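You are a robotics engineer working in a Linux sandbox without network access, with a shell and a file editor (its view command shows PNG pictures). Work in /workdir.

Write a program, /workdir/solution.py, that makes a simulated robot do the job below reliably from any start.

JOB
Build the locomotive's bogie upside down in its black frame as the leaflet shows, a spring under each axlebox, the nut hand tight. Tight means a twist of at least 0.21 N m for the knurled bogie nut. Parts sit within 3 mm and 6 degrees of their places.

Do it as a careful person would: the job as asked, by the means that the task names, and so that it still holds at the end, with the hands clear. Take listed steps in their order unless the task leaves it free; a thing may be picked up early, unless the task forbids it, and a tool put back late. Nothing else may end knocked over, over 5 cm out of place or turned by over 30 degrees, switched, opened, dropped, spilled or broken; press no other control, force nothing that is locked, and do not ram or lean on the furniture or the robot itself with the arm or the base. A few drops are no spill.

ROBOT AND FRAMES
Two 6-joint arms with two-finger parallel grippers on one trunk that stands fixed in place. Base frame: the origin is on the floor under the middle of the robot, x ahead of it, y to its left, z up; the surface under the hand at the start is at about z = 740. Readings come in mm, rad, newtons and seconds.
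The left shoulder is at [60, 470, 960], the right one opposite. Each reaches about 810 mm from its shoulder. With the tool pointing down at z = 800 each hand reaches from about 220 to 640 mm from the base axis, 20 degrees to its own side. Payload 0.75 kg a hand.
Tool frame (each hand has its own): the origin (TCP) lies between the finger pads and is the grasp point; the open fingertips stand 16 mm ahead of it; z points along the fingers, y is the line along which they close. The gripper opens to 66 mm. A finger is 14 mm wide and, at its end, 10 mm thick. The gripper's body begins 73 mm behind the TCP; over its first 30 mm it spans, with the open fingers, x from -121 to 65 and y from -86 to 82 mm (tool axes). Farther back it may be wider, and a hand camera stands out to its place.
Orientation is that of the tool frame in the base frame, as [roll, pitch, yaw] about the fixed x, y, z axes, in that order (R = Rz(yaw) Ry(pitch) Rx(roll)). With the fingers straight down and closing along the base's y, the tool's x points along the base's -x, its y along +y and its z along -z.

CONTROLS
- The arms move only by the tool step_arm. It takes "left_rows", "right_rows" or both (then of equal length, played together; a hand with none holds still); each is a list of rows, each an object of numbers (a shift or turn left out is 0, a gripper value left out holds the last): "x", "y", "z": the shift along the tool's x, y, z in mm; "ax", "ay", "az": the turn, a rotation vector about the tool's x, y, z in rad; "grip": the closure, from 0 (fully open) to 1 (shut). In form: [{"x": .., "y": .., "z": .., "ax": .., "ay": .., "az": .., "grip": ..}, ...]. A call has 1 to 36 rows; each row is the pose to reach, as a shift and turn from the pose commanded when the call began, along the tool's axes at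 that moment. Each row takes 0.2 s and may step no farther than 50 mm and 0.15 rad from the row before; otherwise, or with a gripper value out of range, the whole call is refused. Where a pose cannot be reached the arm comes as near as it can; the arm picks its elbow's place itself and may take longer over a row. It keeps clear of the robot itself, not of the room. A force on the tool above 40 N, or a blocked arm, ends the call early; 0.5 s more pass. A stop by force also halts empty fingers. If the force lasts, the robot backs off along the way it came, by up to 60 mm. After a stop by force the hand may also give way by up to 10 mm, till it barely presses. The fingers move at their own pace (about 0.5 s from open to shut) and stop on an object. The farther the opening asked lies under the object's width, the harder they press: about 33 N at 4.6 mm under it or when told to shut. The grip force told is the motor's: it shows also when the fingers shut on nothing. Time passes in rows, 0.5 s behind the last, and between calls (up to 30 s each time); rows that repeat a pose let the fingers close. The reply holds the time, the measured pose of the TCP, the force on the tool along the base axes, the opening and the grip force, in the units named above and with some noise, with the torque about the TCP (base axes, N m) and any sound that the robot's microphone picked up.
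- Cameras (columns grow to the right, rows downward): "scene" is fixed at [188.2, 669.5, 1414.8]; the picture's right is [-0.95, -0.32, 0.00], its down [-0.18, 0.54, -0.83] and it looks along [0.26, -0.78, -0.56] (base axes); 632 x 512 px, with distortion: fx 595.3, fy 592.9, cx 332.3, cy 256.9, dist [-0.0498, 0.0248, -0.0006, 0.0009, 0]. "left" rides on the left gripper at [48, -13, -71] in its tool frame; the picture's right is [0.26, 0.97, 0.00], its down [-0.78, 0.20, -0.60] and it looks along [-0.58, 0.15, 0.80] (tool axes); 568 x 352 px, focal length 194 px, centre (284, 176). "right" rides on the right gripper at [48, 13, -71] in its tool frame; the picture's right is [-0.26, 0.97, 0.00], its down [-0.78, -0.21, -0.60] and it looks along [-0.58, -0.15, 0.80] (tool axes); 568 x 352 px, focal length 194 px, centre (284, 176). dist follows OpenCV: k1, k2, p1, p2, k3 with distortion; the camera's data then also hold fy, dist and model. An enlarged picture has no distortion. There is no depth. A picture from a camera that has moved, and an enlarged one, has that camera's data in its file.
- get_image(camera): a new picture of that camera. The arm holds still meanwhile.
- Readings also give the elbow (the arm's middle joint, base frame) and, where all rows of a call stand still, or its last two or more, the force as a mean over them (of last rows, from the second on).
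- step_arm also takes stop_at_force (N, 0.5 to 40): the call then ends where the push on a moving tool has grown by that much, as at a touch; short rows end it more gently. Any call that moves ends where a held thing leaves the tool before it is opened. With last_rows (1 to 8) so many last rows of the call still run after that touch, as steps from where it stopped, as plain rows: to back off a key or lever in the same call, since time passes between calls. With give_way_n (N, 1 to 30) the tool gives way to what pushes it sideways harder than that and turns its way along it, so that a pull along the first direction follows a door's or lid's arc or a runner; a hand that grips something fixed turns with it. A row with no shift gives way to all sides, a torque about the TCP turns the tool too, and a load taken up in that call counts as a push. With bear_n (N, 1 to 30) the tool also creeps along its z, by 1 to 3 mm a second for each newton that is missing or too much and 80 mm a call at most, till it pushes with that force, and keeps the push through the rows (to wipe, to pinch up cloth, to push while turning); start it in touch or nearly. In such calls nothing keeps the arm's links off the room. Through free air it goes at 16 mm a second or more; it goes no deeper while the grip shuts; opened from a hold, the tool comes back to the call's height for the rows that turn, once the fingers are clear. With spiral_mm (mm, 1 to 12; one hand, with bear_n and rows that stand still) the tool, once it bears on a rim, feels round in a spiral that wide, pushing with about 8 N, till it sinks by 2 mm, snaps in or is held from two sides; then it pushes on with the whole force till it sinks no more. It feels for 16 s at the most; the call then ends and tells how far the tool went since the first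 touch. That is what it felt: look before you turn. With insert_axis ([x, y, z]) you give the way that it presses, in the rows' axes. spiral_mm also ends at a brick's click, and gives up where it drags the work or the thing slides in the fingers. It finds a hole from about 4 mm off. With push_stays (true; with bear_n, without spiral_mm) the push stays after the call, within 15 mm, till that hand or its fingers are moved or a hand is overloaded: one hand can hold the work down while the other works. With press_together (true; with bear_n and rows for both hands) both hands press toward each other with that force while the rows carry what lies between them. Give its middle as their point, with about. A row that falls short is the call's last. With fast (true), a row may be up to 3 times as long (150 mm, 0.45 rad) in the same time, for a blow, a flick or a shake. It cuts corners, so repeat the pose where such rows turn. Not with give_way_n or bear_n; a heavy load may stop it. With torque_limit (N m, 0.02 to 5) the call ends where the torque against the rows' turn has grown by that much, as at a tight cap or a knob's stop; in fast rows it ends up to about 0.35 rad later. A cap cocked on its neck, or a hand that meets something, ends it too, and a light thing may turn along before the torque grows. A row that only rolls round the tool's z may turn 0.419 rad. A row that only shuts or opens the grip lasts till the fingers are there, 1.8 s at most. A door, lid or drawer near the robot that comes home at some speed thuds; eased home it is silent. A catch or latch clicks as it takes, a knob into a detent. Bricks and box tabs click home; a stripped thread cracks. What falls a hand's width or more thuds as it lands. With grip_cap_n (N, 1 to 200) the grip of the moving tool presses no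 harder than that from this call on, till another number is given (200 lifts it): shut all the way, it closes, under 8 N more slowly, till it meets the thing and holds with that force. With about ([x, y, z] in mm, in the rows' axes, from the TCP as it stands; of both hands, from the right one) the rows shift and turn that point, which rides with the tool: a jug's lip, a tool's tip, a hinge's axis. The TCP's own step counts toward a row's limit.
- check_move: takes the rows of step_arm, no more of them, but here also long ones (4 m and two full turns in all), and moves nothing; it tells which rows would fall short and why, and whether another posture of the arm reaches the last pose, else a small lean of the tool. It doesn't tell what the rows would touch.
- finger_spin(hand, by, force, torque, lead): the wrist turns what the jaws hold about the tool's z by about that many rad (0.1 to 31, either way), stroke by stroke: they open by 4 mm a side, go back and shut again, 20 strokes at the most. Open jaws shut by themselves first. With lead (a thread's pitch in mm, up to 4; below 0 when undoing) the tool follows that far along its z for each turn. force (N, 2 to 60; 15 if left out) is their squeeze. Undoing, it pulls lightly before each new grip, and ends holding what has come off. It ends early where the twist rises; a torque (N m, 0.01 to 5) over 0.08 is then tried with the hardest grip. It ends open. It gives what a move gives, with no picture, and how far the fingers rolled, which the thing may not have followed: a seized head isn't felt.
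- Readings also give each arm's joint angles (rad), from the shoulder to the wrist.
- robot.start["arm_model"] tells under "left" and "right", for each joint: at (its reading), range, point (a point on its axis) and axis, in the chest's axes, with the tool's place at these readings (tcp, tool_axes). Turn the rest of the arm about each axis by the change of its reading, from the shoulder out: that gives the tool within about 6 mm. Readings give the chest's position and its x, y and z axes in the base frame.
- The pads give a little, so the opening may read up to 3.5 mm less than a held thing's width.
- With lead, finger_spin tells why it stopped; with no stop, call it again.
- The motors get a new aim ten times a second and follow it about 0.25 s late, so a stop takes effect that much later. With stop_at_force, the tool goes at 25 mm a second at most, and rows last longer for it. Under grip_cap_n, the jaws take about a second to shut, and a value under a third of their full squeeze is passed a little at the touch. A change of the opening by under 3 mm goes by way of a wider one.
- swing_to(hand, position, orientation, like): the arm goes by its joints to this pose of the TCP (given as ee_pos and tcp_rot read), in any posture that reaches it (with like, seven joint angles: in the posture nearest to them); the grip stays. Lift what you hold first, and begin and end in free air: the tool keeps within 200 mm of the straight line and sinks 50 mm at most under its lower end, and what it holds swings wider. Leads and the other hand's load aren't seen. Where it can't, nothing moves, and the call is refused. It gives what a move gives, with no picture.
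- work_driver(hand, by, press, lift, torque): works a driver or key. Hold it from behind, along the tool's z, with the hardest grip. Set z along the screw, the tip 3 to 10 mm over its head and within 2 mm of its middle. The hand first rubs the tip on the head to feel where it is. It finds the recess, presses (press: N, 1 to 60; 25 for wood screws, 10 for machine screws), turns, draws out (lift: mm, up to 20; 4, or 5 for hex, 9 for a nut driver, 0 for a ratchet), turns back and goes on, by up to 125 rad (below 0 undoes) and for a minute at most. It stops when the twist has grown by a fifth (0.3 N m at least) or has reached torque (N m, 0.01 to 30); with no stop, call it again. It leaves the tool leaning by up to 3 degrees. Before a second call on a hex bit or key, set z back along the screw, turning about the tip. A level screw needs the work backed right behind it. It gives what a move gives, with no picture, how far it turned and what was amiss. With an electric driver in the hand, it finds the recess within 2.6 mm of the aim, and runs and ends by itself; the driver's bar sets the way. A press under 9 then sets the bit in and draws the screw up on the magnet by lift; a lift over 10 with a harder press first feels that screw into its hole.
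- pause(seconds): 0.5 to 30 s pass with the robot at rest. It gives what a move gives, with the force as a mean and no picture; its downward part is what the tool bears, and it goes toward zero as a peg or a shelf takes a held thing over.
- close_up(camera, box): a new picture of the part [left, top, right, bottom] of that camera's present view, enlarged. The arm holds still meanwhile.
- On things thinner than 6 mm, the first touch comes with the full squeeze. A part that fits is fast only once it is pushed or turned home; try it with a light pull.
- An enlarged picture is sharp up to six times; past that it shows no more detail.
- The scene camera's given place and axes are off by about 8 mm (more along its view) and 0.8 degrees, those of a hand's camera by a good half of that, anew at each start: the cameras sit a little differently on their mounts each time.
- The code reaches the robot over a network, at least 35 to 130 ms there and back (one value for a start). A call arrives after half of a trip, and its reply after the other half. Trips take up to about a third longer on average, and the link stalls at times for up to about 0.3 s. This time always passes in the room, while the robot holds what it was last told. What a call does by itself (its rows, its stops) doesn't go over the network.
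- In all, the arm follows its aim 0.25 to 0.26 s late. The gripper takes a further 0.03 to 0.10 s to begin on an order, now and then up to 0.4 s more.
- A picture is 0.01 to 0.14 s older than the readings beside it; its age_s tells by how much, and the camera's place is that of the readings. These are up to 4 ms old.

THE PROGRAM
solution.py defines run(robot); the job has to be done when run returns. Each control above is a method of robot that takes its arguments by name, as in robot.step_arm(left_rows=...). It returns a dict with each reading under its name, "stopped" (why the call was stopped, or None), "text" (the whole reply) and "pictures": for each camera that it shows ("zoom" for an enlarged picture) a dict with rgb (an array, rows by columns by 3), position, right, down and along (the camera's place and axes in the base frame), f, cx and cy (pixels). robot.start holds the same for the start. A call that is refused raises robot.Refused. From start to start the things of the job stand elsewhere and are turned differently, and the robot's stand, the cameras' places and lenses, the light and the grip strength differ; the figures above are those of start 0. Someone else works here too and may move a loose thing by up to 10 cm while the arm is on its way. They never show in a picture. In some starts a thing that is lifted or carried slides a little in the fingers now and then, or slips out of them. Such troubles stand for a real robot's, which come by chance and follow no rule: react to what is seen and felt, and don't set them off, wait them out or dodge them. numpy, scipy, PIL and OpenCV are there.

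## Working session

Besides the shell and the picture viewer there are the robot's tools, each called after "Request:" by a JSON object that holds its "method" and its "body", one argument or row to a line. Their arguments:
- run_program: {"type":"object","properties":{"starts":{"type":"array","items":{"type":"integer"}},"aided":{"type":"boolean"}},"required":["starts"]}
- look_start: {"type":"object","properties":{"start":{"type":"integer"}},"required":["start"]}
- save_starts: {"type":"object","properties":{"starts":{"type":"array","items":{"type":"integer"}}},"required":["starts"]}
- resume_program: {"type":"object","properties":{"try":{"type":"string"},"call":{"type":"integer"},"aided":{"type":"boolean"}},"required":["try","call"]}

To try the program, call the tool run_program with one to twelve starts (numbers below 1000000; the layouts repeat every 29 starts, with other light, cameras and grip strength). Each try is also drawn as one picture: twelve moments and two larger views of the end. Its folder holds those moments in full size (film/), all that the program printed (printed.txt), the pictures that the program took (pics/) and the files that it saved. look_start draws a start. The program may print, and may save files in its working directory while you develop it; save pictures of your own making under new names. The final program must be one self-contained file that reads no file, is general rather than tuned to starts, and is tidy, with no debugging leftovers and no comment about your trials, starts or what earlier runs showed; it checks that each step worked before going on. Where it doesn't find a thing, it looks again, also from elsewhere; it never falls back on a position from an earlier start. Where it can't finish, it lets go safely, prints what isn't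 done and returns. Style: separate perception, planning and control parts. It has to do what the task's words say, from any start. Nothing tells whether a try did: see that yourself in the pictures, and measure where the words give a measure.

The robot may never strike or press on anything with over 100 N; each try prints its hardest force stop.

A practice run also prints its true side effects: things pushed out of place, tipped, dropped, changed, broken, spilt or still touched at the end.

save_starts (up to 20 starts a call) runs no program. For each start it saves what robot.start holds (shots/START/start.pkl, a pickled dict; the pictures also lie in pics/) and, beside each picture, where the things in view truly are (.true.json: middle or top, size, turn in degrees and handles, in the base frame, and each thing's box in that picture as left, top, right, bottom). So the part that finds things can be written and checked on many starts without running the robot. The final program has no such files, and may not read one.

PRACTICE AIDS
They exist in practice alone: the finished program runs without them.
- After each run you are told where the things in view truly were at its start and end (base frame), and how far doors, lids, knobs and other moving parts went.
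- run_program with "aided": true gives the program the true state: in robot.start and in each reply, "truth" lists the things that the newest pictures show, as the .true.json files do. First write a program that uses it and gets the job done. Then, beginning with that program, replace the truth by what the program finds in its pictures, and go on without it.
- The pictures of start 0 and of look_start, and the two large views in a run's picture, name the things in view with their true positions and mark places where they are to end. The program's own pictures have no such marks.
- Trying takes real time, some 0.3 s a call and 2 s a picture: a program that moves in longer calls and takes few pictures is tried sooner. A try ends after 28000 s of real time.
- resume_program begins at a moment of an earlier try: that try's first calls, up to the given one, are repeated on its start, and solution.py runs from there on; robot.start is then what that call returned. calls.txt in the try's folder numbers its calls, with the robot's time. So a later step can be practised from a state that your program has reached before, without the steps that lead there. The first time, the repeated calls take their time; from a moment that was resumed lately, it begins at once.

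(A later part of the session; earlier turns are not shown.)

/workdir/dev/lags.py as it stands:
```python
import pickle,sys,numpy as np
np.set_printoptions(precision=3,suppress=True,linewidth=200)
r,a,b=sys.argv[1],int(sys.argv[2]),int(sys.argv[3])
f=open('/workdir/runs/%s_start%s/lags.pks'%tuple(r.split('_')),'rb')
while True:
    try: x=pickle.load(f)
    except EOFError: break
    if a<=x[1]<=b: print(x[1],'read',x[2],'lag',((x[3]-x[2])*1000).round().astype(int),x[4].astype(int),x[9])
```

```bash
cd /workdir && cat src/i_job.py
```

```text
# ======================================================================================
# Control: the job
# ======================================================================================

STROKE, MOST_ATTEMPTS = 2.6, 18
RUNNING_TWIST, HARD_TWIST, PROOF_TWIST = 0.18, 0.38, (0.22, 0.26)
SEATED = {SPRING: 0.4, AXLEBOX: 0.42, WHEEL_SET: 0.45, KEEP_PLATE: 0.55, WASHER: 0.6, NUT: 0.6}
MOST_TILT = {SPRING: 6.0, AXLEBOX: 6.0, WHEEL_SET: 1.3, KEEP_PLATE: 3.0, WASHER: 6.0}
FEELING_ROUND = [(0, 0), (0, 0), (1.5, 0), (-1.5, 0), (0, 1.5), (0, -1.5)]


class Job(Bench):
    """Builds the bogie step by step, looking before and after each."""

    def __init__(self, robot):
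        super().__init__(robot)
        self.seats, self.planner, self.setbacks = seats_in_order(), None, 0

    def empty_seats(self):
        return [seat for seat in self.seats if not seat.part]

    def build(self):
        """Work on the first empty seat till none is left, or till one has taken too many attempts."""
        if not self.planner:
            self.get_to_know()
            self.planner = Planner(self.stock, self.left, self.right)
        upset = False
        while self.empty_seats():
            seat = self.empty_seats()[0]
            if not seat.attempts: checkpoint(self)  # DEV
            seat.attempts += 1
            if seat.attempts > MOST_ATTEMPTS:
                raise Trouble(f"the {seat.kind.name} could not be fitted")
            try:
                if upset:
                    self.recover()
                upset = False
                self.work_on(seat)
            except Trouble as trouble:
                log("TROUBLE", trouble)  # DEV
                if seat.attempts < 6: checkpoint(self, "trouble")  # DEV
                upset = True

    def work_on(self, seat):
        """Make one move that brings a part to the seat or nearer to it."""
        move = self.choose(seat)
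        if not move:
            log("DEAD END", seat.kind.name)  # DEV
            seat.attempts += MOST_ATTEMPTS // 3
            self.stock.parts = [part for part in self.stock.parts if part.seat or part.kind is not seat.kind]
            return
        log("PLAN", move.part.kind.name, move.arm.side, "seat" if move.seat else "table", "askew" * move.askew, move.start[:3, 3], move.goal[:3, 3], "cost %.2f" % move.cost, "lean", np.degrees(lean_of(np.array([move.pick, move.goal @ move.grasp]))), move.width, move.opening, move.release, inverse(move.grasp)[:3, 3], "t", move.arm.reply["time_s"], "cpu", cpu())  # DEV
        if move.part.kind in (FRAME, PARTS_BOARD):
            return self.drag(move)
        if move.part.seat:
            log("UNDO")  # DEV
            move.part.seat.part = move.part.seat = None
        astray = self.stock.in_frame(move.part)
        if move.seat and seat.kind in LARGE and not self.preview(move):
            return
        try:
            if not self.pick_up(move):
                return
            if move.seat:
                self.insert(move)
            else:
                self.put_down(move)
        except Stopped:
            self.planner.mishaps.append(move.goal @ move.grasp if self.move else move.pick)
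            raise
        if astray and move.part.kind is WHEEL_SET:
            for under in self.stock.of(AXLEBOX):
                if under.seat and norm((under.middle - move.start[:3, 3])[:2]) < 75:
                    self.inspect(self.right, under, under.seat)

    def choose(self, seat):
        """The next move for the seat, or None; what is needed for it and not known is searched for."""
        stock = self.stock
        if FRAME in stock.missing() or not any(part.kind is seat.kind for part in stock.loose()):
            self.search(lambda: {FRAME, seat.kind} & set(stock.missing()), None)
        return None if FRAME in stock.missing() else self.planner.next_move(seat)

    # ---- taking ----

    def lose(self, part):
        """Forget the part's place, and search for it from there."""
        log("LOST", part.kind.name, part.middle)  # DEV
        self.stock.parts.remove(part)
        self.search(lambda: part.kind in self.stock.missing(), part.middle)

    def sight(self, arm, part):
        """Look at the part from where the hand is; tells whether it is there."""
        view = arm.look(part.surroundings)
        fit = self.stock.refit(part, view)
        log("  sight", fit.score, fit.flat, fit.pose[:3, 3], fit.pose[:3, 3] - part.middle, truth_near(part, self))  # DEV
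        note_fit(view, part.kind, fit)  # DEV
        change = difference(aligned(part.kind, fit.pose, part.pose), part.pose)
        unmoved = norm(change[:3]) < 4 and norm(change[3:]) < rad(10) and not part.misses
        seen = fit.score > SURE[part.kind] - 0.07 or unmoved and fit.score > SEATED[part.kind]
        if seen:
            part.pose = fit.pose
        return seen

    def take_hold(self, move):
        """Go down on the part and close the fingers; tells whether they hold it, and backs off if not."""
        arm = move.arm
        arm.open_to(move.opening)
        arm.follow([arm.chain.within_reach(tool) for tool in
                    line(arm.tool, backed(move.pick, APPROACH)) + line(backed(move.pick, APPROACH), backed(move.pick, 9))])
        above = arm.ease(move.pick[:3, 3], aside=0.9, stride=5.0)
        if above < 5:
            arm.open_to(0)
        log("  grip", above, arm.gap, move.width, difference(arm.tool, move.pick) * np.r_[1, 1, 1, 57, 57, 57])  # DEV
        if above < 5 and move.is_held():
            return True
        self.planner.mishaps.append(move.pick)
        arm.open_to(move.opening)
        arm.go_straight(backed(arm.tool, APPROACH))
        return False

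    def drag(self, move):
        """Draw the frame or the board a little aside, and see where it has come to lie."""
        arm, kind, shift = move.arm, move.part.kind, (move.goal - move.start)[:3, 3]
        arm.open_to(move.opening + 12)
        self.travel(arm, arm.chain.within_reach(hover_over(kind, move.pick)))
        if kind is FRAME and not self.sight_frame(arm):
            return self.find_frame(arm)
        move.start = move.part.pose
        if not self.take_hold(move):
            return
        made = arm.pull(shift)
        log("  DRAGGED", kind.name, shift, made)  # DEV
        self.planner.dragged[kind] = self.planner.dragged[kind] + made
        self.stock.relocate(kind, shifted(move.start, made))
        arm.open_to(move.opening)
        arm.go_straight(raised(backed(arm.tool, APPROACH), 24), 50)
        if kind is FRAME:
            self.find_frame(arm)
        else:
            self.sight_board(arm)

    def pick_up(self, move):
        """Take the part as planned; tells whether that could be done."""
        arm, part, kind = move.arm, move.part, move.part.kind
        arm.open_to(min(OPENING, move.opening + 12))
        self.travel(arm, arm.chain.within_reach(hover_over(kind, move.pick)))
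        if not self.sight(arm, part):
            if not (self.face([arm], part.middle, 170, without=part) and self.sight(arm, part)):
                self.lose(part)
                return False
            self.travel(arm, arm.chain.within_reach(hover_over(kind, move.pick)))
        if not self.planner.adapt(move):
            return False
        if not self.take_hold(move):
            part.misses += 1
            if self.stock.ground.beyond_board(part.middle) < 30:
                self.sight_board(arm)
            if part.misses == 3:
                self.lose(part)
            return False
        off = inverse(move.start) @ arm.tool
        move.grasp = shifted(move.grasp, (off[:3, 3] - move.grasp[:3, 3]) @ move.grasp[:3, [0, 2]] @ move.grasp[:3, [0, 2]].T)
        self.move, self.setbacks = move, 0
        try:
            arm.bear(kind.weight)
            if kind in LARGE:
                arm.heave(10)
            else:
                arm.go_straight(raised(arm.tool, 12), 40)
        except Trouble:
            self.planner.mishaps.append(move.pick)
            self.leave_here(move)
            return False
        return True

    def check_hold(self, move):
        """Look at the part in the hand and note how it is held."""
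        arm, part = move.arm, move.part
        self.feel_hold(move)
        view = arm.look(part.box)
        fit = fit_held(part.kind, view, move.grasp)
        log("  held", fit.score, fit.count, difference(inverse(view.tool) @ fit.pose, inverse(move.grasp)) * np.r_[1, 1, 1, 57, 57, 57], truth_held(part, self, view, fit))  # DEV
        note_fit(view, part.kind, fit)  # DEV
        if fit.score > 0.4:
            part.pose, move.grasp = fit.pose, inverse(fit.pose) @ view.tool
        return view

    def let_go(self, move):
        arm = move.arm
        arm.bear(0.0)
        move.part.pose, self.move = arm.tool @ inverse(move.grasp), None
        arm.open_to(move.release)

    def leave_here(self, move):
        """Lower the part where the hand is, till something bears it, and let go."""
        log("  LEAVE", move.part.kind.name)  # DEV
        arm, part = move.arm, move.part
        self.feel_hold(move)
        room, points = self.stock.room(part), apply(part.pose, part.kind.shape.vertices)
        height = (points[:, 2] - np.maximum(at(room.tops, points), room.ground.level(points))).min()
        with contextlib.suppress(Stopped):
            if height > 12:
                arm.go_straight(raised(arm.tool, 10 - height), 40)
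            arm.ease(arm.tool[:3, 3] - 14 * EZ, aside=5.0)
        move.release, part.misses = move.opening, part.misses + 1
        self.let_go(move)
        arm.go_straight(backed(arm.tool, APPROACH), 50)

    def put_down(self, move):
        arm, part = move.arm, move.part
        self.travel(arm, raised(move.goal @ move.grasp, 25))
        if not move.askew:
            self.check_hold(move)
        goal = move.goal @ move.grasp
        goal = raised(goal, max(0.0, 0.8 - self.stock.room().height(goal[None], move.release)[0]))
        arm.go_straight(raised(goal, 9))
        arm.ease(goal[:3, 3], aside=3.0, above=0.7, stride=4.5)
        self.let_go(move)
        part.pose, part.misses = levelled(part.kind, part.pose), 0
        part.pose = raised(part.pose, -self.stock.ground.float_of(*part.body))
        arm.go_straight(raised(backed(arm.tool, 10), 14), 50)

    # ---- fitting ----

    def find_frame(self, arm):
        """Look for the frame from higher up, and then from other sides."""
        stock, eyes = self.stock, []
        self.travel(arm, arm.chain.within_reach(raised(arm.tool, TABLE + 240 - arm.tool[2, 3])))
        for _ in range(4):
            view = arm.look()
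            fit = stock.refit_frame([view])
            if fit.score < SURE[FRAME]:
                fit = stock.hunt_frame(view)
            log("  hunt", fit.score, fit.count, difference(fit.pose, stock.frame.pose) * np.r_[1, 1, 1, 57, 57, 57])  # DEV
            note_fit(view, FRAME, fit)  # DEV
            if fit.score > SURE[FRAME] and fit.count > 300:
                return stock.move_frame(fit.pose)
            eyes.append(view.eye)
            self.face([arm], stock.frame.middle, 330, shunned=eyes)
        raise Trouble("the frame was not found")

    def preview(self, move):
        """Measure the frame from where a large part, which may hide it, is to be held.

        Tells whether the move still suits the frame.
        """
        arm, before = move.arm, self.stock.frame.pose
        arm.open_to(move.width)
        self.travel(arm, arm.chain.within_reach(raised(move.goal @ move.grasp, move.seat.clear + 9)))
        if not self.sight_frame(arm):
            self.find_frame(arm)
            return False
        move.goal = self.stock.frame.pose @ inverse(before) @ move.goal
        return norm(difference(self.stock.frame.pose, before) * TRAVEL_OF_RIM) < 15

    def follow_frame(self, move, *zoomed):
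        """Look for the frame under the held part; tells whether it was seen without leaving the place.

        What shows past the keep plate, and at times past a wheel, only serves to confirm the preview.
        """
        arm, kind, frame = move.arm, move.part.kind, self.stock.frame
        if kind is not KEEP_PLATE and self.sight_frame(arm, *zoomed):
            return True
        if kind in SMALL:
            self.find_frame(arm)
            return False
        fit = self.stock.fit_bogie(frame.pose, [arm.look()], (7, 5, 3, 2))
        log("  frame?", fit.score, fit.count, difference(fit.pose, frame.pose) * np.r_[1, 1, 1, 57, 57, 57])  # DEV
        if fit.count > 60 and (fit.score < 0.38 or norm(difference(fit.pose, frame.pose)[:2]) > 6):
            self.planner.mishaps.append(move.goal @ move.grasp)
            raise Trouble("the frame does not show where it was")
        return True

    def reach_frame(self, move):
        """Bring the part high over its seat; if the frame or the hold has changed much, plan the placing anew."""
        arm, stock, before, grasp = move.arm, self.stock, self.stock.frame.pose, move.grasp
        in_frame = inverse(before) @ move.goal
        self.travel(arm, arm.chain.within_reach(raised(move.goal @ move.grasp, move.seat.clear + 34 - move.seat.drop)))
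        self.check_hold(move)
        self.follow_frame(move)
        slip = difference(inverse(move.grasp), inverse(grasp))
        if norm(difference(stock.frame.pose, before) * TRAVEL_OF_RIM) > 15 or norm(slip[:3]) > 2.5 or norm(slip[3:]) > rad(4):
            anew = self.planner.into_frame(move.part, move.start, move.seat, held=move)
            log("  anew", anew and anew.cost)  # DEV
            if not anew:
                raise Trouble(f"the {move.part.kind.name} needs another grasp")
            in_frame, move.release = inverse(stock.frame.pose) @ anew.goal, anew.release
        return raised(in_frame, -move.seat.drop)

    def line_up(self, move, in_frame):
        """Hold the part over its seat, by the pictures; returns the tool's pose with the part seated."""
        arm, seat = move.arm, move.seat
        for _ in range(5):
            hover = arm.chain.within_reach(raised(self.stock.frame.pose @ in_frame @ move.grasp, seat.clear + 9))
            way = difference(hover, arm.tool)
            if norm(way[:2]) > 12 or norm(way[3:]) > rad(15):
                self.travel(arm, hover)
            else:
                arm.go_straight(hover)
            if self.follow_frame(move, self.check_hold(move)):
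                goal = self.stock.frame.pose @ in_frame @ move.grasp
                off = difference(arm.tool, raised(goal, seat.clear + 9))
                if norm(off[:2]) < 4.5 and -4 < off[2] < 10 and norm(off[3:]) < rad(1.8):
                    return goal
        raise Trouble(f"the {move.part.kind.name} could not be lined up")

    def lower(self, arm, goal, seat):
        """Take the part down till it is to be let go, or till something bars the way."""
        point = goal[:3, 3]
        if arm.tool[2, 3] - point[2] > seat.entry + 16:
            arm.go_straight(raised(goal, seat.entry + 11), 40)
        arm.ease(point + (seat.entry + 3) * EZ, aside=0.5, above=1.5)
        height = max(seat.entry - 5.5, seat.drop)
        if arm.ease(point + height * EZ, aside=2.0, above=1.2, stride=4.5) > 2.5:
            return
        while height > seat.drop + 8:
            height -= 7
            arm.go_straight(raised(goal, height), GENTLE, trust=0.2)
            if arm.tool[2, 3] - point[2] > height + 4.5:
                return
        arm.ease(point + (seat.drop + 0.3) * EZ, aside=2.5, stride=4.5)

    def insert(self, move):
        arm, part, seat = move.arm, move.part, move.seat
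        in_frame = self.reach_frame(move)
        chaos(self, move)  # DEV
        for x, y in FEELING_ROUND:
            goal = shifted(self.line_up(move, in_frame), self.stock.frame.pose[:3, :3] @ (x, y, 0))
            self.lower(arm, goal, seat)
            if arm.tool[2, 3] - goal[2, 3] < seat.guided:
                log("  down", arm.tool[2, 3] - goal[2, 3])  # DEV
                break
            log("  BARRED", arm.tool[2, 3] - goal[2, 3])  # DEV
            arm.go_straight(raised(arm.tool, goal[2, 3] + seat.clear + 9 - arm.tool[2, 3]), 40)
        else:
            raise Trouble(f"the {part.kind.name} does not go in")
        if part.kind is NUT:
            checkpoint(self, "nut")  # DEV
            self.screw_on(move)
        self.let_go(move)
        arm.go_straight(raised(arm.tool, seat.clear + 12), 50)
        if part.kind is not NUT:
            self.inspect(arm, part, seat)

    def press_home(self, wheel_set):
        """Press on the axle, in case an axlebox under it has stuck in its slot."""
        arm, tool = self.right, self.planner.pressing(wheel_set)
        if tool is not None:
            arm.open_to(0)
            self.travel(arm, raised(tool, 35))
            arm.go_straight(raised(tool, 16), 40)
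            above = arm.ease(tool[:3, 3] - 2 * EZ, aside=1.5)
            log("  PRESSED", above, arm.reply["right_force"])  # DEV
            arm.go_straight(raised(tool, 35), 40)
            arm.open_to(45)

    def inspect(self, arm, part, seat):
        """Look, from three sides if need be, whether the part sits in its seat; if not, it stays loose."""
        stock, eyes, fits = self.stock, [], []
        seat.part = part.seat = None
        arm.open_to(45)
        for look in range(4 if part.kind is WHEEL_SET else 3):
            part.pose = stock.frame.pose @ seat.pose
            if part.kind is WHEEL_SET and look == 1 and fits and fits[0].score > 0.3:
                self.press_home(part)
                eyes, fits = [], []
            self.face([arm], part.middle, 150 if part.kind in SMALL else 200, without=part, shunned=eyes)
            if not self.sight_frame(arm):
                self.find_frame(arm)
                continue
            part.pose = stock.frame.pose @ seat.pose
            view = arm.look(part.box)
            fit = stock.fit_seated(part, view)
            off = difference(fit.pose, part.pose)
            log("  SEATED", part.kind.name, fit.score, fit.count, off * np.r_[1, 1, 1, 57, 57, 57], truth_near(part, self))  # DEV
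            note_fit(view, part.kind, fit)  # DEV
            in_place = norm(off[:2]) < 3 and abs(off[2]) < 3.5 and abs(off[5]) < rad(6 if part.kind in SMALL else 3.5)
            if fit.score > SEATED[part.kind] and in_place and norm(off[3:5]) < rad(MOST_TILT[part.kind]):
                seat.part, part.seat = part, seat
                return
            eyes.append(view.eye)
            fits.append(fit)
        log("  UNSEATED")  # DEV
        best = max(fits, key=lambda fit: fit.score, default=None)
        if best and best.score > SEATED[part.kind]:
            part.pose = best.pose
        else:
            self.lose(part)

    # ---- the nut ----

    def twist(self, arm, angle, step, limit):
        """Turn the wrist on; tells whether the twist rose to the limit."""
        try:
            arm.roll(angle, step, torque_limit=limit)
        except Stopped as stop:
            log("  stroke STOP", "torque" in str(stop), limit, arm.read[5], arm.reply[arm.side + "_torque"], arm.gap)  # DEV
            return "torque" in str(stop)
        log("  stroke", limit, arm.read[5], arm.reply[arm.side + "_torque"], arm.gap, arm.reply[arm.side + "_grip_force"])  # DEV
        return False

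    def grip_anew(self, move):
        """Open, turn the wrist back, and close on the nut where it now shows; tells whether that is far down."""
        arm, nut = move.arm, move.part
        for _ in range(4):
            try:
                arm.open_to(max(move.release, move.width + 7))
                arm.roll(-STROKE - arm.read[5])
                fit = self.stock.fit_seated(nut, arm.look(nut.box))
                log("  nut", fit.score, fit.pose[:3, 3] - nut.middle, apply(inverse(self.stock.frame.pose), fit.pose[:3, 3]), truth_near(nut, self), nut_turn())  # DEV
                if fit.score > SEATED[NUT]:
                    nut.pose = pose(fit.pose[:3, 3], nut.pose[:3, :3])
                arm.ease(nut.middle + norm(move.grasp[:3, 3]) * EZ, aside=0.6, above=1.2)
                arm.open_to(0)
            except Stopped:
                continue
            if move.is_held():
                return nut.middle[2] - self.stock.frame.middle[2] < move.seat.position[2] + 3
        self.stock.parts.remove(nut)
        raise Trouble("the nut is not on its stud")

    def screw_on(self, move):
        """Run the nut down with strokes of the wrist, pull it tight, and prove that with a new grip.

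        From here on the nut is not a thing to be carried: it would take the whole bogie along.
        """
        arm, nut, seat = move.arm, move.part, move.seat
        proof = float(np.clip(0.0135 * arm.reply[arm.side + "_grip_force"], *PROOF_TWIST))
        self.feel_hold(move)
        self.move, move.grasp = None, pose(move.grasp[2, 3] * EZ, move.grasp[:3, :3])
        self.grip_anew(move)
        for stroke in range(20):
            met = self.twist(arm, STROKE - arm.read[5], 0.25, RUNNING_TWIST)
            if self.grip_anew(move) and met or stroke > 11:
                self.twist(arm, 1.05, 0.03, HARD_TWIST)
                if self.grip_anew(move) and self.twist(arm, 0.6, 0.03, proof):
                    seat.part, nut.seat = nut, seat
                    measure_tightness(self, move)  # DEV
                    return
                self.grip_anew(move)
        seat.attempts = MOST_ATTEMPTS
        raise Trouble("the nut does not get tight")

    # ---- when things go wrong ----

    def free_hands(self):
        """Put down what is held, and draw back from the table; returns the part that has left the fingers, if any."""
        move = self.move
        if move and move.is_held():
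            self.setbacks += 1
            if self.setbacks > 2:
                return self.leave_here(move)
            move.arm.go_straight(raised(move.arm.tool, 25), 40)
            self.move = self.planner.setting_aside(move)
            return self.put_down(self.move)
        for arm in (self.left, self.right):
            arm.bear(0.0)
            if arm.tool[2, 3] < TABLE + 150:
                arm.open_to(arm.gap + 8)
                arm.go_straight(raised(backed(arm.tool, 10), 20), 50)
        self.move = None
        return move and move.part

    def recover(self):
        lost = self.free_hands()
        if lost:
            self.lose(lost)

    def withdraw(self):
        """Leave the work with empty hands, and take them well away from it."""
        for _ in range(6):
            try:
                self.free_hands()
                for arm in (self.right, self.left):
                    self.park(arm)
                return
            except Trouble as trouble:
                print("While withdrawing:", trouble)


def run(robot):
    job = Job(robot)
    try:
        job.build()
        print("The bogie is built and its nut is tight.")
    except (Trouble, robot.Refused) as trouble:
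        print(f"Not done: {trouble}. Still to be fitted:", ", ".join(seat.kind.name for seat in job.empty_seats()))
        log("END", trouble)  # DEV
    finally:
        job.withdraw()
        log("FINISHED t", job.right.reply["time_s"], "cpu", cpu())  # DEV
```

```bash
cd /workdir && cat src/g_arm.py; python3 dev/lags.py 055_51 553 571 | cut -c1-240
```

```text
# ======================================================================================
# Control: one arm, its gripper and its camera
# ======================================================================================

ROW_TIME, MOST_ROWS = 0.2, 36
CLEAR_PIXEL = (284, 80)
BRISK, CARRYING, STEADY, GENTLE = 170.0, 130.0, 70.0, 25.0
PLAY = vec(2.2, 13.0, 5.5, 2.5, 3.0, 3.3) / 1000
DROOP = vec(0, 0.08, 0.02, 0, 0, 0) / 1000
LOAD_DROOP, LOAD_PLAY = vec(0, 7, 1, 9, 16, 0) / 1e6, vec(0, 3.3, 0.5, 1.7, 3, 0) / 1e6
DRAG, FORCE_LIMIT = vec(0, -13.0, 24.0, 0, 0, 0), 38.0
LEAST_TURN = vec(1.0, 1.5, 3.0, 5.0, 1.5, 6.0) / 1000


class Trouble(Exception):
    """A step did not go as planned."""


class Stopped(Trouble):
    """A move was cut short."""


def camera_pose(picture):
    axes = np.array([picture["right"], picture["down"], picture["along"]]).T
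    return pose(picture["position"], Rotation.from_matrix(axes).as_matrix())


class Arm:
    """Moves one tool through true poses, making up for the joints' offsets and friction."""

    def __init__(self, robot, side):
        self.robot, self.side = robot, side
        start = robot.start
        self.chain = Chain(vec(*start["chest position"]) + start["arm_model"][side]["point"][1])
        self.offsets, self.trim = np.zeros(6), np.zeros(6)
        self.take(start)
        self.aim = self.chain.tool(self.read)
        self.nominal_mount = inverse(self.aim) @ camera_pose(start["pictures"][side])
        self.mount = self.nominal_mount
        self.sag, self.heading, self.load = vec(0, 0.033, 0.008, 0, 0, 0), np.zeros(6), 0.0
        self.picture_size = vec(*start["pictures"][side]["rgb"].shape[1::-1])
        self.lens = {key: start["pictures"][side][key] for key in ("f", "cx", "cy")}

    def take(self, reply):
        axes = Rotation.from_euler("xyz", reply[self.side + "_tcp_rot"]).as_matrix()
        self.read = self.chain.joints(pose(reply[self.side + "_ee_pos"], axes))
        self.gap = reply[self.side + "_finger_gap"]
        self.reply = reply

    @property
    def tool(self):
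        return self.chain.tool(self.read + self.trim + self.offsets)

    @property
    def overloaded(self):
        return overload(self.read, self.load) > 0.15

    @property
    def flipped(self):
        """Whether the wrist is bent the other way than the chain reckons with."""
        return self.reply[self.side + "_joint angles"][5] < 0

    def stalls_on(self, tools):
        """Tells whether the shoulder would have to lift more than it can on the way through the poses."""
        path = self.chain.joints(np.array([self.tool] + list(tools)))
        return np.maximum(-np.diff(path[:, 1]), 0) @ (overload(path[1:], self.load) > 0.15) > 0.01

    # ---- moving ----

    def play_rows(self, aims, grip=None, **options):
        """Send the aims, in as many calls as it takes."""
        for first in range(0, len(aims), MOST_ROWS):
            batch, back, rows = aims[first:first + MOST_ROWS], inverse(self.aim), []
            for aim in batch:
                step = back @ aim
                rows.append(dict(zip(("x", "y", "z", "ax", "ay", "az"), map(float, np.r_[step[:3, 3], turn_of(step)]))))
                if grip is not None:
                    rows[-1]["grip"] = float(grip)
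            try:
                self.take(self.robot.step_arm(**{self.side + "_rows": rows}, **options))
            except self.robot.Refused as refusal:
                raise Stopped(f"a move was refused: {refusal}") from None
            self.aim = batch[-1]
            log("      rows", STATE["calls"], self.side, len(rows), "STOP" if self.reply["stopped"] else "", self.tool[:3, 3], self.gap)  # DEV
            short = [key for key in self.reply if "out of reach" in key]
            if self.reply["stopped"] or short:
                self.aim = self.chain.tool(self.read)
                raise Stopped(self.reply["stopped"] or short[0])

    def lead(self, q):
        """How far each joint's aim has to lie beyond its angle, against weight and friction."""
        lift = self.chain.rates(q)[2]
        return self.sag + (DROOP + self.load * LOAD_DROOP) * lift + self.heading * (PLAY + self.load * LOAD_PLAY * np.abs(lift))

    def drive(self, way, trust):
        """Take the joints through the angles, each with its lead.

        A joint that has next to no way to go keeps its aim. Trust is the weight that the lag
        seen at the end gets in the estimate of the sag.
        """
        aim, last, moved, aims = self.chain.joints(self.aim), self.read.copy(), np.zeros(6, bool), [self.aim]
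        for index, q in enumerate(way):
            ahead = way[min(index + 2, len(way) - 1)] - last
            going = np.abs(ahead) > LEAST_TURN
            self.heading[going], last[going] = np.sign(ahead)[going], q[going]
            moved |= going
            aim = np.where(moved, q + self.lead(q), aim)
            aims += line(aims[-1], self.chain.tool(aim), 48, 0.145)
        self.play_rows(aims[1:])
        note_lag(self, aim, moved, trust, way)  # DEV
        self.sag += trust * moved * (aim - self.read - self.lead(self.read))

    def bear(self, load):
        """Take up or hand over a weight (N) without moving."""
        aim, change = self.chain.joints(self.aim), (load - self.load) * LOAD_DROOP * self.chain.rates(self.read)[2]
        self.load = load
        if np.abs(change).max() > 0.002:
            self.play_rows([self.chain.tool(aim + share * change) for share in (0.5, 1)])

    def follow(self, tools, speed=STEADY, trust=0.8):
        """Go through the poses, easing in and out, and slowing at corners and where the joints' drag
        would be read as a blow."""
        path = np.vstack([self.read, self.chain.joints(np.array(tools)) - self.trim - self.offsets])
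        here = [self.chain.tool(q) for q in path]
        steps = np.array([difference(b, a) for a, b in zip(here, here[1:])])
        lengths, angles = np.linalg.norm(steps[:, :3], axis=1), np.linalg.norm(steps[:, 3:], axis=1)
        bends = np.r_[0, np.linalg.norm(np.diff(steps[:, :3] / np.maximum(lengths, 3)[:, None], axis=0), axis=1)]
        drag = np.abs(np.diff(path, axis=0) @ DRAG) * leverage(path[1:]) * (1 + 0.1 * self.load)
        spare = np.maximum(FORCE_LIMIT - false_force(path[1:], self.load), 5)
        times = np.max([lengths / speed, angles / min(0.6, speed / 200), drag / spare], 0)
        clock = np.cumsum(np.r_[0, times + bends * speed / 600 + 1e-6])
        count = math.ceil(clock[-1] / ROW_TIME)
        moments = np.arange(1, count + 1) / count * clock[-1]
        moments = np.r_[moments[0] / 8, moments[:-1], moments[-1] - moments[0] / 4, moments[-1]]
        self.drive(np.array([np.interp(moments, clock, column) for column in path.T]).T, trust)

    def go_straight(self, goal, speed=STEADY, trust=0.8):
        self.follow([self.chain.within_reach(tool) for tool in line(self.tool, goal)], speed, trust)

    def creep(self, shift, trust=0.45):
        """Shift the tool by a few millimetres with three joints only, so that the others stay stuck."""
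        rates = self.chain.rates(self.read)
        choices = [([0, 2, 4], 1), ([0, 2, 3], 1)] if self.overloaded else [([0, 1, 4], 1), ([0, 1, 3], 1), ([0, 1, 2], 0.3)]
        used = max(choices, key=lambda choice: abs(np.linalg.det(rates[:, choice[0]])) * choice[1])[0]
        rates, step = rates[:, used], np.zeros(6)
        step[used] = np.linalg.solve(rates.T @ rates + 100 * np.eye(3), rates.T @ shift)
        count = max(2, math.ceil(norm(shift) / GENTLE / ROW_TIME))
        self.drive([self.read + step * k / count for k in range(1, count + 1)], trust)

    def ease(self, point, aside=0.7, above=0.9, stride=4.0, rounds=10):
        """Creep to the point, to within so much aside and above, or till something bars the way down.

        Tells how far above the point the tool has ended.
        """
        stalls = 0
        for _ in range(rounds):
            start, sag = self.tool[:3, 3], self.sag.copy()
            way = point - start
            if norm(way[:2]) < aside and -2 * above < -way[2] < above or stalls == 2:
                break
            way[2] = np.clip(way[2], -stride, stride) if not -2 * above < -way[2] < above else 0
            self.creep(way)
            barred = way[2] < -0.8 and start[2] - self.tool[2, 3] < -0.25 * way[2]
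            stalls = stalls + 1 if barred else 0
            if barred and way[2] < -2:
                self.sag = sag
            log("    ease", way, point - self.tool[:3, 3], self.reply[self.side + "_force"], stalls)  # DEV
        return self.tool[2, 3] - point[2]

    def heave(self, height):
        """Creep straight up, pulling the harder the longer the tool stays down."""
        goal, aim = self.tool[:3, 3] + height * EZ, self.chain.joints(self.aim)
        self.heading[1:3] = -0.6 if self.overloaded else -1, -1
        aim[1:3] = (self.read + self.lead(self.read))[1:3]
        self.play_rows([self.chain.tool(aim)] * 2)
        for _ in range(10):
            way = goal - self.tool[:3, 3]
            if way[2] < 2:
                return
            self.creep(np.clip(way, -5, 5), trust=0.9)
            log("    heave", goal - self.tool[:3, 3], self.reply[self.side + "_force"])  # DEV
        raise Trouble("the part does not come up")

    def pull(self, shift):
        """Draw what the fingers hold along the table, the harder the farther it stays behind; returns the way made."""
        start, asked = self.tool, shift.copy()
        with contextlib.suppress(Stopped):
            for _ in range(5):
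                self.go_straight(shifted(start, asked), GENTLE / 2, trust=0)
                short = shift - (self.tool - start)[:3, 3] * (1, 1, 0)
                log("    pull", asked, short, self.reply[self.side + "_force"], self.gap)  # DEV
                if norm(short) < 4:
                    break
                asked += short * min(0.9, 14 / norm(short))
        self.relax()
        return (self.tool - start)[:3, 3] * (1, 1, 0)

    def relax(self):
        """Stop pressing on anything."""
        self.heading[:] = 0
        self.play_rows(line(self.aim, self.chain.tool(self.read + self.lead(self.read)), 10))

    def roll(self, angle, step=0.4, **options):
        """Turn the last joint alone."""
        count = 1 + int(abs(angle) / step)
        self.play_rows([self.aim @ pose(rotation=rot_z(angle * k / count)) for k in range(1, count + 1)], **options)

    def unflip(self):
        """Rise, and swing the wrist back into its usual posture."""
        with contextlib.suppress(Stopped):
            self.play_rows(line(self.aim, raised(self.aim, max(TABLE + 220 - self.aim[2, 3], 0)), 20))
        tool = self.chain.within_reach(pose(self.tool[:3, 3], pointing(self.chain.bearing(self.tool[:3, 3]))))
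        try:
            self.take(self.robot.swing_to(hand=self.side, position=tool[:3, 3].tolist(), like=self.robot.start[self.side + "_joint angles"],
                                          orientation=Rotation.from_matrix(tool[:3, :3]).as_euler("xyz").tolist()))
        except self.robot.Refused as refusal:
            raise Stopped(f"a swing was refused: {refusal}") from None
        self.aim = self.chain.tool(self.read) if self.reply["stopped"] else tool

    def open_to(self, gap):
        self.play_rows([self.aim] * 2, grip=np.clip(1 - gap / OPENING, 0, 1))

    # ---- looking ----

    def camera_at(self, tool):
        return tool @ self.mount

    def facing(self, target, axes, distance, pixel=CLEAR_PIXEL):
        """The tool pose with these axes whose camera has the target at that pixel and distance."""
        ray = unit(vec(pixel[0] - self.lens["cx"], pixel[1] - self.lens["cy"], self.lens["f"]))
        return pose(target - axes @ apply(self.mount, distance * ray), axes)

    def look(self, around=None, magnification=6.0):
        """A picture; if points are given, enlarged to hold them, by magnification at the most."""
        if around is None:
            picture = self.robot.get_image(camera=self.side)["pictures"][self.side]
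        else:
            local = apply(inverse(self.camera_at(self.tool)), np.atleast_2d(around))
            pixels = vec(self.lens["cx"], self.lens["cy"]) + self.lens["f"] * local[:, :2] / np.maximum(local[:, 2:], 20)
            pixels = np.clip(pixels, 0, self.picture_size)
            half = self.picture_size / 2 * np.clip((np.ptp(pixels, axis=0) / self.picture_size).max(), 1 / magnification, 1)
            middle = np.clip((pixels.min(0) + pixels.max(0)) / 2, half, self.picture_size - half)
            box = [float(v) for v in np.r_[middle - half, middle + half]]
            picture = self.robot.close_up(camera=self.side, box=box)["pictures"]["zoom"]
        shown = self.chain.joints(camera_pose(picture) @ inverse(self.nominal_mount))
        self.trim = shown - self.read
        view = View(picture, None)
        view.joints, view.gap, view.side = shown, self.gap, self.side
        self.orient(view)
        keep_view(view, picture)  # DEV
        return view

    def orient(self, view):
        """Give the view its camera's pose and the fingers that screen it, by the present calibration."""
        view.tool = self.chain.tool(view.joints + self.offsets)
        view.camera = self.camera_at(view.tool)
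        view.screens = [(fingers(round(view.gap)), view.tool, 0.8)]
553 read [0.7   1.089 0.94  0.612 0.388 0.225] lag [  7  -2  14   1 -17  -6] [1 0 0 0 0 0] [-8.1, -6.8, 5.6]
557 read [0.697 1.088 0.896 0.592 0.444 0.244] lag [  2 -51  14  23 -13 -25] [1 0 1 0 1 0] [-1.3, -0.2, -9.5]
558 read [0.692 1.088 0.886 0.59  0.477 0.25 ] lag [  0 -50   9  25  -9 -30] [1 0 1 0 1 0] [-1.0, -1.4, -10.9]
559 read [0.692 1.137 0.542 0.293 0.758 0.591] lag [  0 -99  33  10 -27  -7] [0 0 1 1 1 1] [21.1, 17.0, -19.5]
561 read [0.692 1.151 0.502 0.268 0.885 0.592] lag [  0 -19 -29  -7  17   6] [0 0 1 1 1 1] [-1.3, -0.5, -9.4]
563 read [0.692 1.158 0.483 0.253 0.924 0.608] lag [ -1 -21 -11   4  12   7] [0 0 1 1 1 1] [-4.2, -4.2, -9.4]
565 read [0.693 1.162 0.462 0.237 0.961 0.628] lag [ -1 -12 -32  -6  32  13] [0 0 1 1 1 1] [8.0, 7.0, -9.7]
567 read [0.692 1.167 0.454 0.225 0.997 0.647] lag [ -1 -13 -30  -2  13   1] [0 0 1 1 1 1] [1.3, 1.2, -8.3]
571 read [0.692 1.14  0.552 0.233 0.947 0.625] lag [  0  -5  17   5 -12  -9] [0 1 1 1 1 1] [-1.7, -0.3, 0.6]
```

```bash
cd /workdir && cat src/h_eyes.py src/e_kin.py
```

```text
# ======================================================================================
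# Control: getting to know the hands and the table
# ======================================================================================

def varied(arm, tools, count):
    """So many of the poses, as unlike in their joints as can be, in an order that is quick to visit."""
    joints = arm.chain.joints(np.array(tools)) * vec(2, 3, 2, 2, 2, 0.8)
    chosen = [int(np.argmin(np.linalg.norm(joints - np.median(joints, 0), axis=1)))]
    while len(chosen) < min(count, len(tools)):
        chosen.append(int(np.linalg.norm(joints[:, None] - joints[chosen], axis=2).min(1).argmax()))
    return [tools[index] for index in sorted(chosen, key=lambda index: joints[index, 5])]


def parking(arm):
    return pose((320, arm.chain.shoulder[1], 1020), pointing())


TRAVEL_OF_RIM = vec(1, 1, 1, 100, 100, 100)
VIEWING_LEANS = [(0, 0)] + [(lean, aside) for lean in (12, 24, 36, 46) for aside in (-60, -30, 0, 30, 60)] + [
    (12, aside) for aside in (120, 180, 240)]


class Bench:
    """The two arms and what they know of the table."""

    def __init__(self, robot):
        self.robot = robot
        self.left, self.right = Arm(robot, "left"), Arm(robot, "right")
        self.calibration = Calibration([self.left, self.right])
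        self.overviews, self.stock, self.move = [], None, None

    def soar(self, arm, goal):
        """Go to a pose high above everything on the table."""
        arm.follow(arm.chain.sweep(arm.tool, goal), BRISK)

    def park(self, arm):
        if self.stock:
            self.cross(arm, parking(arm))
        else:
            self.soar(arm, parking(arm))

    def find_board(self, arm):
        side = np.sign(arm.chain.shoulder[1])
        for x, y, z, yaw, lean in ((330, 70, 1040, 0, 15), (330, 180, 1080, -35, 25), (380, 20, 1000, -20, 0)):
            self.soar(arm, pose((x, side * y, z), pointing(side * rad(yaw), rad(lean), side * rad(yaw))))
            view = arm.look()
            guess = spot_board(view)
            fit = fit_board(view, guess.pose, rough=True)
            log("board", arm.side, guess.score, fit.score, fit.count, fit.pose[:3, 3])  # DEV
            if guess.score > 0.3 and fit.score > 0.5 and fit.count > 170:
                return view, fit
        raise Trouble("the parts board was not found")

    def calibrate(self, arm):
        """Look at the board from many postures, and at the fingertips."""
        calibration = self.calibration
        view, fit = self.find_board(arm)
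        calibration.add(arm, view, fit, "board")
        calibration.solve()
        centre = flat_pose(*calibration.things["board"])[:3, 3]
        tools = [arm.facing(centre, pointing(rad(yaw), rad(lean), arm.chain.bearing(centre) + rad(aside)), distance)
                 for yaw in range(0, 360, 30) for lean in (0, 15, 30, 42) for aside in (-35, 0, 35)
                 for distance in (270, 340)]
        tools = [tool for tool in tools if arm.chain.slack(tool) > 0.03 and tool[2, 3] > TABLE + 165
                 and 290 < tool[0, 3] < centre[0] + 40 and abs(arm.chain.joints(tool)[5]) < 2.3]
        seen_fingers = False
        for index, tool in enumerate(varied(arm, tools, 8)):
            self.soar(arm, tool)
            view = arm.look()
            self.overviews.append((arm, view))
            fit = fit_board(view, flat_pose(*calibration.things["board"]), rough=True)
            log("  view", fit.score, fit.count, view.joints)  # DEV
            if fit.score > 0.5 and fit.count > 120:
                calibration.add(arm, view, fit, "board")
            if index > 1 and not seen_fingers:
                views = [arm.look(apply(arm.tool, (PAD_X, side * 36, 12)), 4) for side in (1, -1)]
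                fit = fit_fingers(views)
                log("  fingers", fit.score)  # DEV
                seen_fingers = fit.score > 0.8
                if seen_fingers:
                    calibration.add(arm, views[0], fit)
            misfits = calibration.solve()
        log(misfits, calibration.values * np.r_[[57.3] * 6, 1, 1, 1, [57.3] * 3], calibration.things)  # DEV

    def get_to_know(self):
        """Calibrate both arms, map the table and find the parts."""
        for arm, other in ((self.left, self.right), (self.right, self.left)):
            self.park(other)
            self.overviews.append((other, other.look()))
            self.calibrate(arm)
        for arm, view in self.overviews:
            arm.orient(view)
        views, self.overviews = [view for _, view in reversed(self.overviews)], []
        board = flat_pose(*self.calibration.things["board"])
        stock = self.stock = Stock(Ground(board, views))
        for view in views:
            stock.add_large(view.screened([]), views)
        stock.ground = Ground(board, views, stock.parts)
        self.search(stock.missing, None)
        stock.ground = Ground(board, views, stock.parts)

    # ---- getting about ----

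    def cross(self, arm, goal):
        """Take the hand, and what it holds, over everything to the goal; after a stop, higher and more slowly."""
        move = self.move if self.move and self.move.arm is arm else None
        room = self.stock.room(move and move.part)
        load = move and apply(inverse(move.grasp), move.part.kind.shape.vertices)
        for stops in range(5):
            try:
                if arm.flipped:
                    arm.unflip()
                way = room.route(arm.chain, arm.tool, goal, arm.gap, load, 25 * stops)
                if move and (arm.stalls_on(way) or stops and overload(arm.read, arm.load) > -0.6):
                    for stage in room.hoisting(arm.chain, arm.tool, arm.gap, load, arm.load):
                        arm.follow(stage, CARRYING / 2 / (1 + stops / 2), trust=0)
                        log("  hoist", arm.tool[:3, 3], arm.read, overload(arm.read, arm.load), arm.reply[arm.side + "_force"])  # DEV
                    way = room.route(arm.chain, arm.tool, goal, arm.gap, load, 25 * stops)
                return arm.follow(way, (CARRYING if move else BRISK) / (1 + stops))
            except Stopped:
                pass
            finally:
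                if move:
                    self.feel_hold(move)
        raise Trouble("the arm was stopped on its way")

    def feel_hold(self, move):
        """Note where the carried part now is, provided that the fingers still hold it."""
        move.part.pose = move.arm.tool @ inverse(move.grasp)
        if not move.is_held():
            raise Trouble(f"the {move.part.kind.name} has left the fingers")

    def travel(self, arm, goal):
        """Cross to the goal when the other hand has made way."""
        other = self.left if arm is self.right else self.right
        if norm(other.tool[:3, 3] - parking(other)[:3, 3]) > 30:
            self.park(other)
        self.cross(arm, goal)

    def viewpoint(self, arm, target, distance, without=None, shunned=(), upright=0.0):
        """A tool pose with a steep, free view of the target, if any, and not from the shunned places."""
        room, outward = self.stock.room(without, self.move and self.move.part), arm.chain.bearing(target)
        tools = np.array([arm.facing(target, pointing(rad(yaw), rad(lean), outward + rad(aside)), distance)
                          for yaw in range(0, 360, 20) for lean, aside in VIEWING_LEANS])
        costs = posture_cost(arm.chain, tools)
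        tools, costs = tools[np.isfinite(costs)], costs[np.isfinite(costs)]
        if not len(tools):
            return None
        cameras = tools @ arm.mount
        sights = unit(cameras[:, :3, 3] - target)
        rays = (target + circle(4, 4))[:, None, None] + sights[:, None] * np.arange(6, 150, 3)[:, None]
        costs = 0.1 * costs + np.arccos(sights[:, 2]) + 2 * (rays[..., 2] < at(room.tops, rays)).any(2).mean(0)
        costs += upright * np.abs(cameras[:, 0, 0]) + 0.1 * np.abs(arm.chain.joints(tools) - arm.read).max(1)
        for eye in shunned:
            costs += np.maximum(1 - np.linalg.norm(sights - unit(eye - target), axis=1) / 0.45, 0)
        costs += np.where(room.lack(tools, arm.gap) < 0, 0, np.inf)
        return tools[costs.argmin()] if np.isfinite(costs.min()) else None

    def face(self, arms, target, distance, **wishes):
        """Bring the first of the arms that can see the target to where it does."""
        for arm, farther in itertools.product(arms, (0, 50, 110)):
            tool = self.viewpoint(arm, target, distance + farther, **wishes)
            if tool is not None:
                self.travel(arm, tool)
                return arm
        return None

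    def arms_for(self, point):
        return sorted((self.left, self.right), key=lambda arm: norm(point - arm.chain.shoulder) + 90 * (arm is self.left))

    # ---- searching ----

    def sight_frame(self, arm, *zoomed):
        """Look at the frame from where the hand is; tells whether it is there."""
        view = arm.look()
        fit = self.stock.refit_frame([view, *zoomed])
        log("  frame", fit.score, fit.count, difference(fit.pose, self.stock.frame.pose) * np.r_[1, 1, 1, 57, 57, 57], "z", fit.pose[2, 3])  # DEV
        note_fit(view, FRAME, fit)  # DEV
        seen = fit.score > SURE[FRAME] - 0.12 and fit.count > 120
        if seen:
            self.stock.move_frame(fit.pose)
        return seen

    def sight_board(self, arm):
        """Look whether the board has been shifted."""
        board = self.stock.ground.board
        if self.face([arm], board[:3, 3], 330):
            fit = self.stock.refit_board(arm.look())
            log("  board", fit.score, fit.count, difference(fit.pose, board) * np.r_[1, 1, 1, 57, 57, 57])  # DEV
            if fit.score > 0.5 and fit.count > 120 and norm(difference(fit.pose, board) * TRAVEL_OF_RIM) > 2.5:
                self.stock.move_board(flat_pose(*fit.pose[:2, 3], yaw_of(fit.pose)))

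    def examine(self, arm, view):
        """Enlarge the spots on the table where the arm's present view may show a missing small part."""
        stock = self.stock
        for kind in stock.missing():
            for spot in stock.spots(kind, view) if kind in SMALL else ():
                if kind in stock.missing():
                    fit = recognise(kind, arm.look(spot + corners((-25, -25, 0), (25, 25, 0))), spot, stock.ground, stock.bodies())
                    log("  spot", kind.name, spot, fit.score, fit.pose[:3, 3])  # DEV
                    note_fit(STATE["view"], kind, fit)  # DEV
                    stock.note(kind, fit)

    def scan(self, arms, target, distance, shunned):
        """Look over a stretch of the table for the parts that are missing."""
        arm = self.face(arms, target, distance, shunned=shunned, upright=0.5)
        if arm:
            if arm.gap > 25:
                arm.open_to(14)
            if set(self.stock.missing()) & set(LARGE):
                self.stock.add_large(arm.look())
            view = arm.look(target + distance / 330 * corners((-95, -140, 0), (95, 140, 0)))
            shunned.append(view.eye)
            self.examine(arm, view)

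    def clear_up_doubts(self):
        """Look from near by at the spots that may be missing parts."""
        stock, checked = self.stock, []
        doubts, stock.doubts = sorted(stock.doubts, key=lambda doubt: -doubt.margin), []
        for doubt in doubts:
            known = [part.middle for part in stock.parts + [other for other in checked if other.kind is doubt.kind]]
            if doubt.kind in stock.missing() and all(norm(doubt.middle - point) > 11 for point in known) and len(checked) < 6:
                checked.append(doubt)
                arm = self.face(self.arms_for(doubt.middle), doubt.middle, 170)
                if arm:
                    fit = stock.refit(doubt, arm.look(doubt.surroundings))
                    log("  doubt", doubt.kind.name, doubt.middle, doubt.score, fit.score)  # DEV
                    note_fit(STATE["view"], doubt.kind, fit)  # DEV
                    stock.note(doubt.kind, fit)
        stock.doubts = []

    def look_round(self, low, high, distance, sides, shunned):
        """Views from several sides of a box in the frame's axes, made to agree on the frame's place."""
        frame, arm, views = self.stock.frame, self.right, []
        for _ in range(sides):
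            if self.stock.missing() and self.face([arm], apply(frame.pose, (low + high) / 2), distance, shunned=shunned):
                arm.open_to(14)
                self.sight_frame(arm)
                view = arm.look(apply(frame.pose, corners(low, high)))
                views.append((view, frame.pose))
                shunned.append(view.eye)
                self.examine(arm, view)
        return [view.moved(frame.pose @ inverse(then)) for view, then in views]

    def search_bogie(self, shunned):
        """Look at the bogie for missing parts that have fallen onto it, and more closely where small ones may be."""
        stock = self.stock
        views = self.look_round(vec(-105, -55, 15), vec(105, 55, 35), 290, 3, shunned)
        checkpoint(self, "hunt")  # DEV
        for kind in stock.missing() if len(views) > 1 else ():
            for spot in [apply(inverse(stock.frame.pose), spot) for spot in Hunt(kind, views, stock).spots()]:
                reach, near = kind.shape.radius + 12, views
                if kind in SMALL and kind in stock.missing():
                    near = self.look_round(spot - reach, spot + reach, 160, 2, [])
                if kind in stock.missing() and len(near) > 1:
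                    part = Part(kind, Hunt(kind, near, stock).best_near(apply(stock.frame.pose, spot)))
                    log("  ASTRAY", kind.name, [view.n for view in near], part.score, apply(inverse(stock.frame.pose), part.middle), np.degrees(kind.rest_of(part.pose)[2]), truth_near(part, self))  # DEV
                    if part.score > FOUND_ASTRAY[kind] and all(norm(other.middle - part.middle) > 8 for other in stock.of(kind)):
                        stock.parts.append(part)

    def search(self, wanted, near):
        """Scan about the point, if one is given, then the whole table twice, and the bogie in between, while wanted() holds."""
        board = self.stock.ground.board
        rounds = [[(apply(board, (x * way, y, 5)), 330) for y, way in rows for x in columns] for rows, columns in (
            (((-50, 1), (-290, -1), (190, 1)), (-130, 0, 130)), (((250, -1), (70, 1), (-170, -1), (-390, 1)), (-170, -60, 60, 160)))]
        if near is not None:
            near = vec(*near[:2], TABLE + 5)
            rounds = [[(near, 300)], [(near + shift, 330) for shift in circle(1, 4) * (110, 130, 0)]] + [
                sorted(stations, key=lambda station: norm(station[0] - near)) for stations in rounds]
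        shunned, round_bogie = [], []
        for index, stations in enumerate(rounds):
            earlier = list(shunned)
            for target, distance in stations:
                if wanted():
                    seen_from = list(earlier) * (index > 0)
                    self.scan(self.arms_for(target), target, distance, seen_from)
                    shunned += seen_from[-1:]
            self.clear_up_doubts()
            if wanted() and self.stock.of(FRAME) and (index or near is not None and norm(near - self.stock.frame.middle) < 220):
                self.search_bogie(round_bogie)
        log("stock", [(part.kind.name, part.middle, round(part.score, 2)) for part in self.stock.loose()], [k.name for k in self.stock.missing()])  # DEV

# ======================================================================================
# Planning: the arm's kinematics
# ======================================================================================

UPPER_ARM, FOREARM, HAND, OPENING = vec(60.0, 0.0, 300.0), 300.0, 199.7, 66.0
CRANK = math.atan2(UPPER_ARM[0], UPPER_ARM[2])
JOINT_LOW = vec(-2.9, -1.55, 0.50, -2.4, 0.28, -2.9)
JOINT_HIGH = vec(2.9, 1.19, 2.75, 2.4, 2.12, 2.9)
LINK_WEIGHTS, SHOULDER_LIFT = (19.8, 10.9, 3.3), 10.3


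def pointing(yaw=0.0, lean=0.0, bearing=0.0):
    """Tool axes with the fingers down, turned by yaw, their tips swung out by lean toward bearing."""
    return turn(lean * vec(math.sin(bearing), -math.cos(bearing), 0)) @ rot_z(yaw) @ np.diag([-1.0, 1.0, -1.0])


class Chain:
    """The six joints of one arm, from the shoulder out."""

    def __init__(self, shoulder):
        self.shoulder = np.asarray(shoulder, float)

    def tool(self, q):
        upper = rot_z(q[0]) @ rot_y(q[1])
        fore = upper @ rot_y(q[2])
        hand = fore @ rot_z(q[3]) @ rot_y(q[4]) @ rot_z(q[5])
        return pose(self.shoulder + upper @ UPPER_ARM + FOREARM * fore[:, 2] + HAND * hand[:, 2], hand)

    def rates(self, q):
        """How the tool's position changes with each joint, as [axis, joint]."""
        here = self.tool(q)[:3, 3]
        return np.array([self.tool(q + 1e-4 * axis)[:3, 3] - here for axis in np.eye(6)]).T / 1e-4

    def joints(self, tools):
        """The elbow-up joint angles for one tool pose or a stack of them."""
        x, y, z = np.moveaxis(tools[..., :3, 3] - HAND * tools[..., :3, 2] - self.shoulder, -1, 0)
        upper = norm(UPPER_ARM)
        bend = np.arccos(np.clip((x * x + y * y + z * z - upper ** 2 - FOREARM ** 2) / (2 * upper * FOREARM), -1, 1))
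        waist = np.arctan2(y, x)
        rise = np.arctan2(np.hypot(x, y), z) - np.arctan2(FOREARM * np.sin(bend), upper + FOREARM * np.cos(bend))
        cw, sw, cp, sp = np.cos(waist), np.sin(waist), np.cos(rise + bend), np.sin(rise + bend)
        fore = np.stack([np.stack(axis, -1) for axis in ((cw * cp, sw * cp, -sp), (-sw, cw, 0 * sw),
                                                         (cw * sp, sw * sp, cp))], -2)
        m = fore @ tools[..., :3, :3]
        return np.stack([waist, rise - CRANK, bend + CRANK, np.arctan2(m[..., 1, 2], m[..., 0, 2]),
                         np.arccos(np.clip(m[..., 2, 2], -1, 1)), np.arctan2(m[..., 2, 1], -m[..., 2, 0])], -1)

    def slack(self, tools):
        """How far the joints stay from their limits (below zero: out of reach)."""
        q = self.joints(tools)
        return np.minimum(q - JOINT_LOW, JOINT_HIGH - q).min(-1)

    def bearing(self, point):
        return math.atan2(point[1] - self.shoulder[1], point[0] - self.shoulder[0])

    def within_reach(self, tool):
        """The pose drawn in toward the shoulder as far as the elbow needs."""
        inward = -rot_z(self.bearing(tool[:3, 3]))[:, 0]
        for _ in range(60):
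            if self.joints(tool)[2] > JOINT_LOW[2]:
                break
            tool = shifted(tool, 2 * inward)
        return tool

    def sweep(self, a, b):
        """Tool poses from a to b with all joints turning evenly, never sagging under the line."""
        qa, qb = self.joints(a), self.joints(b)
        count = 1 + int(max(norm(b[:3, 3] - a[:3, 3]) / 12, np.abs(qb - qa).max() / 0.06))
        tools = []
        for share in np.arange(1, count + 1) / count:
            tool = self.tool(qa + share * (qb - qa))
            level = shifted(tool, EZ * (a[2, 3] + share * (b[2, 3] - a[2, 3]) - tool[2, 3]))
            tools.append(level if self.slack(level) > -0.05 else tool)
        return tools


def leverage(q):
    """How much a stretched elbow magnifies the joints' friction in the force that is read."""
    return 1 / np.sin(np.clip(q[..., 2] - CRANK, 0.2, HALF / 2))


def levers(q):
    """How far the upper arm, the forearm and the hand each reach out from the shoulder's axis."""
    pitch, swivel, bend = q[..., 1] + q[..., 2], q[..., 3], q[..., 4]
    return (norm(UPPER_ARM) * np.sin(q[..., 1] + CRANK), FOREARM * np.sin(pitch),
            HAND * (np.cos(bend) * np.sin(pitch) + np.sin(bend) * np.cos(swivel) * np.cos(pitch)))


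def false_force(q, weight):
    """The force (N) that friction may show in a slow move through free air."""
    return 3 + (4.5 + 0.45 * weight + 0.027 * sum(levers(q)[1:])) * leverage(q)


def overload(q, weight):
    """By how much (N m) the arm and its load weigh more than the shoulder lifts with ease."""
    return sum((share + weight) * lever for share, lever in zip(LINK_WEIGHTS, levers(q))) / 1000 - SHOULDER_LIFT


def line(a, b, step=6.0, swing_step=0.05):
    """Poses along the straight way from a to b."""
    way = difference(b, a)
    count = 1 + int(max(norm(way[:3]) / step, norm(way[3:]) / swing_step))
    return [nudged(a, way * k / count) for k in range(1, count + 1)]
```

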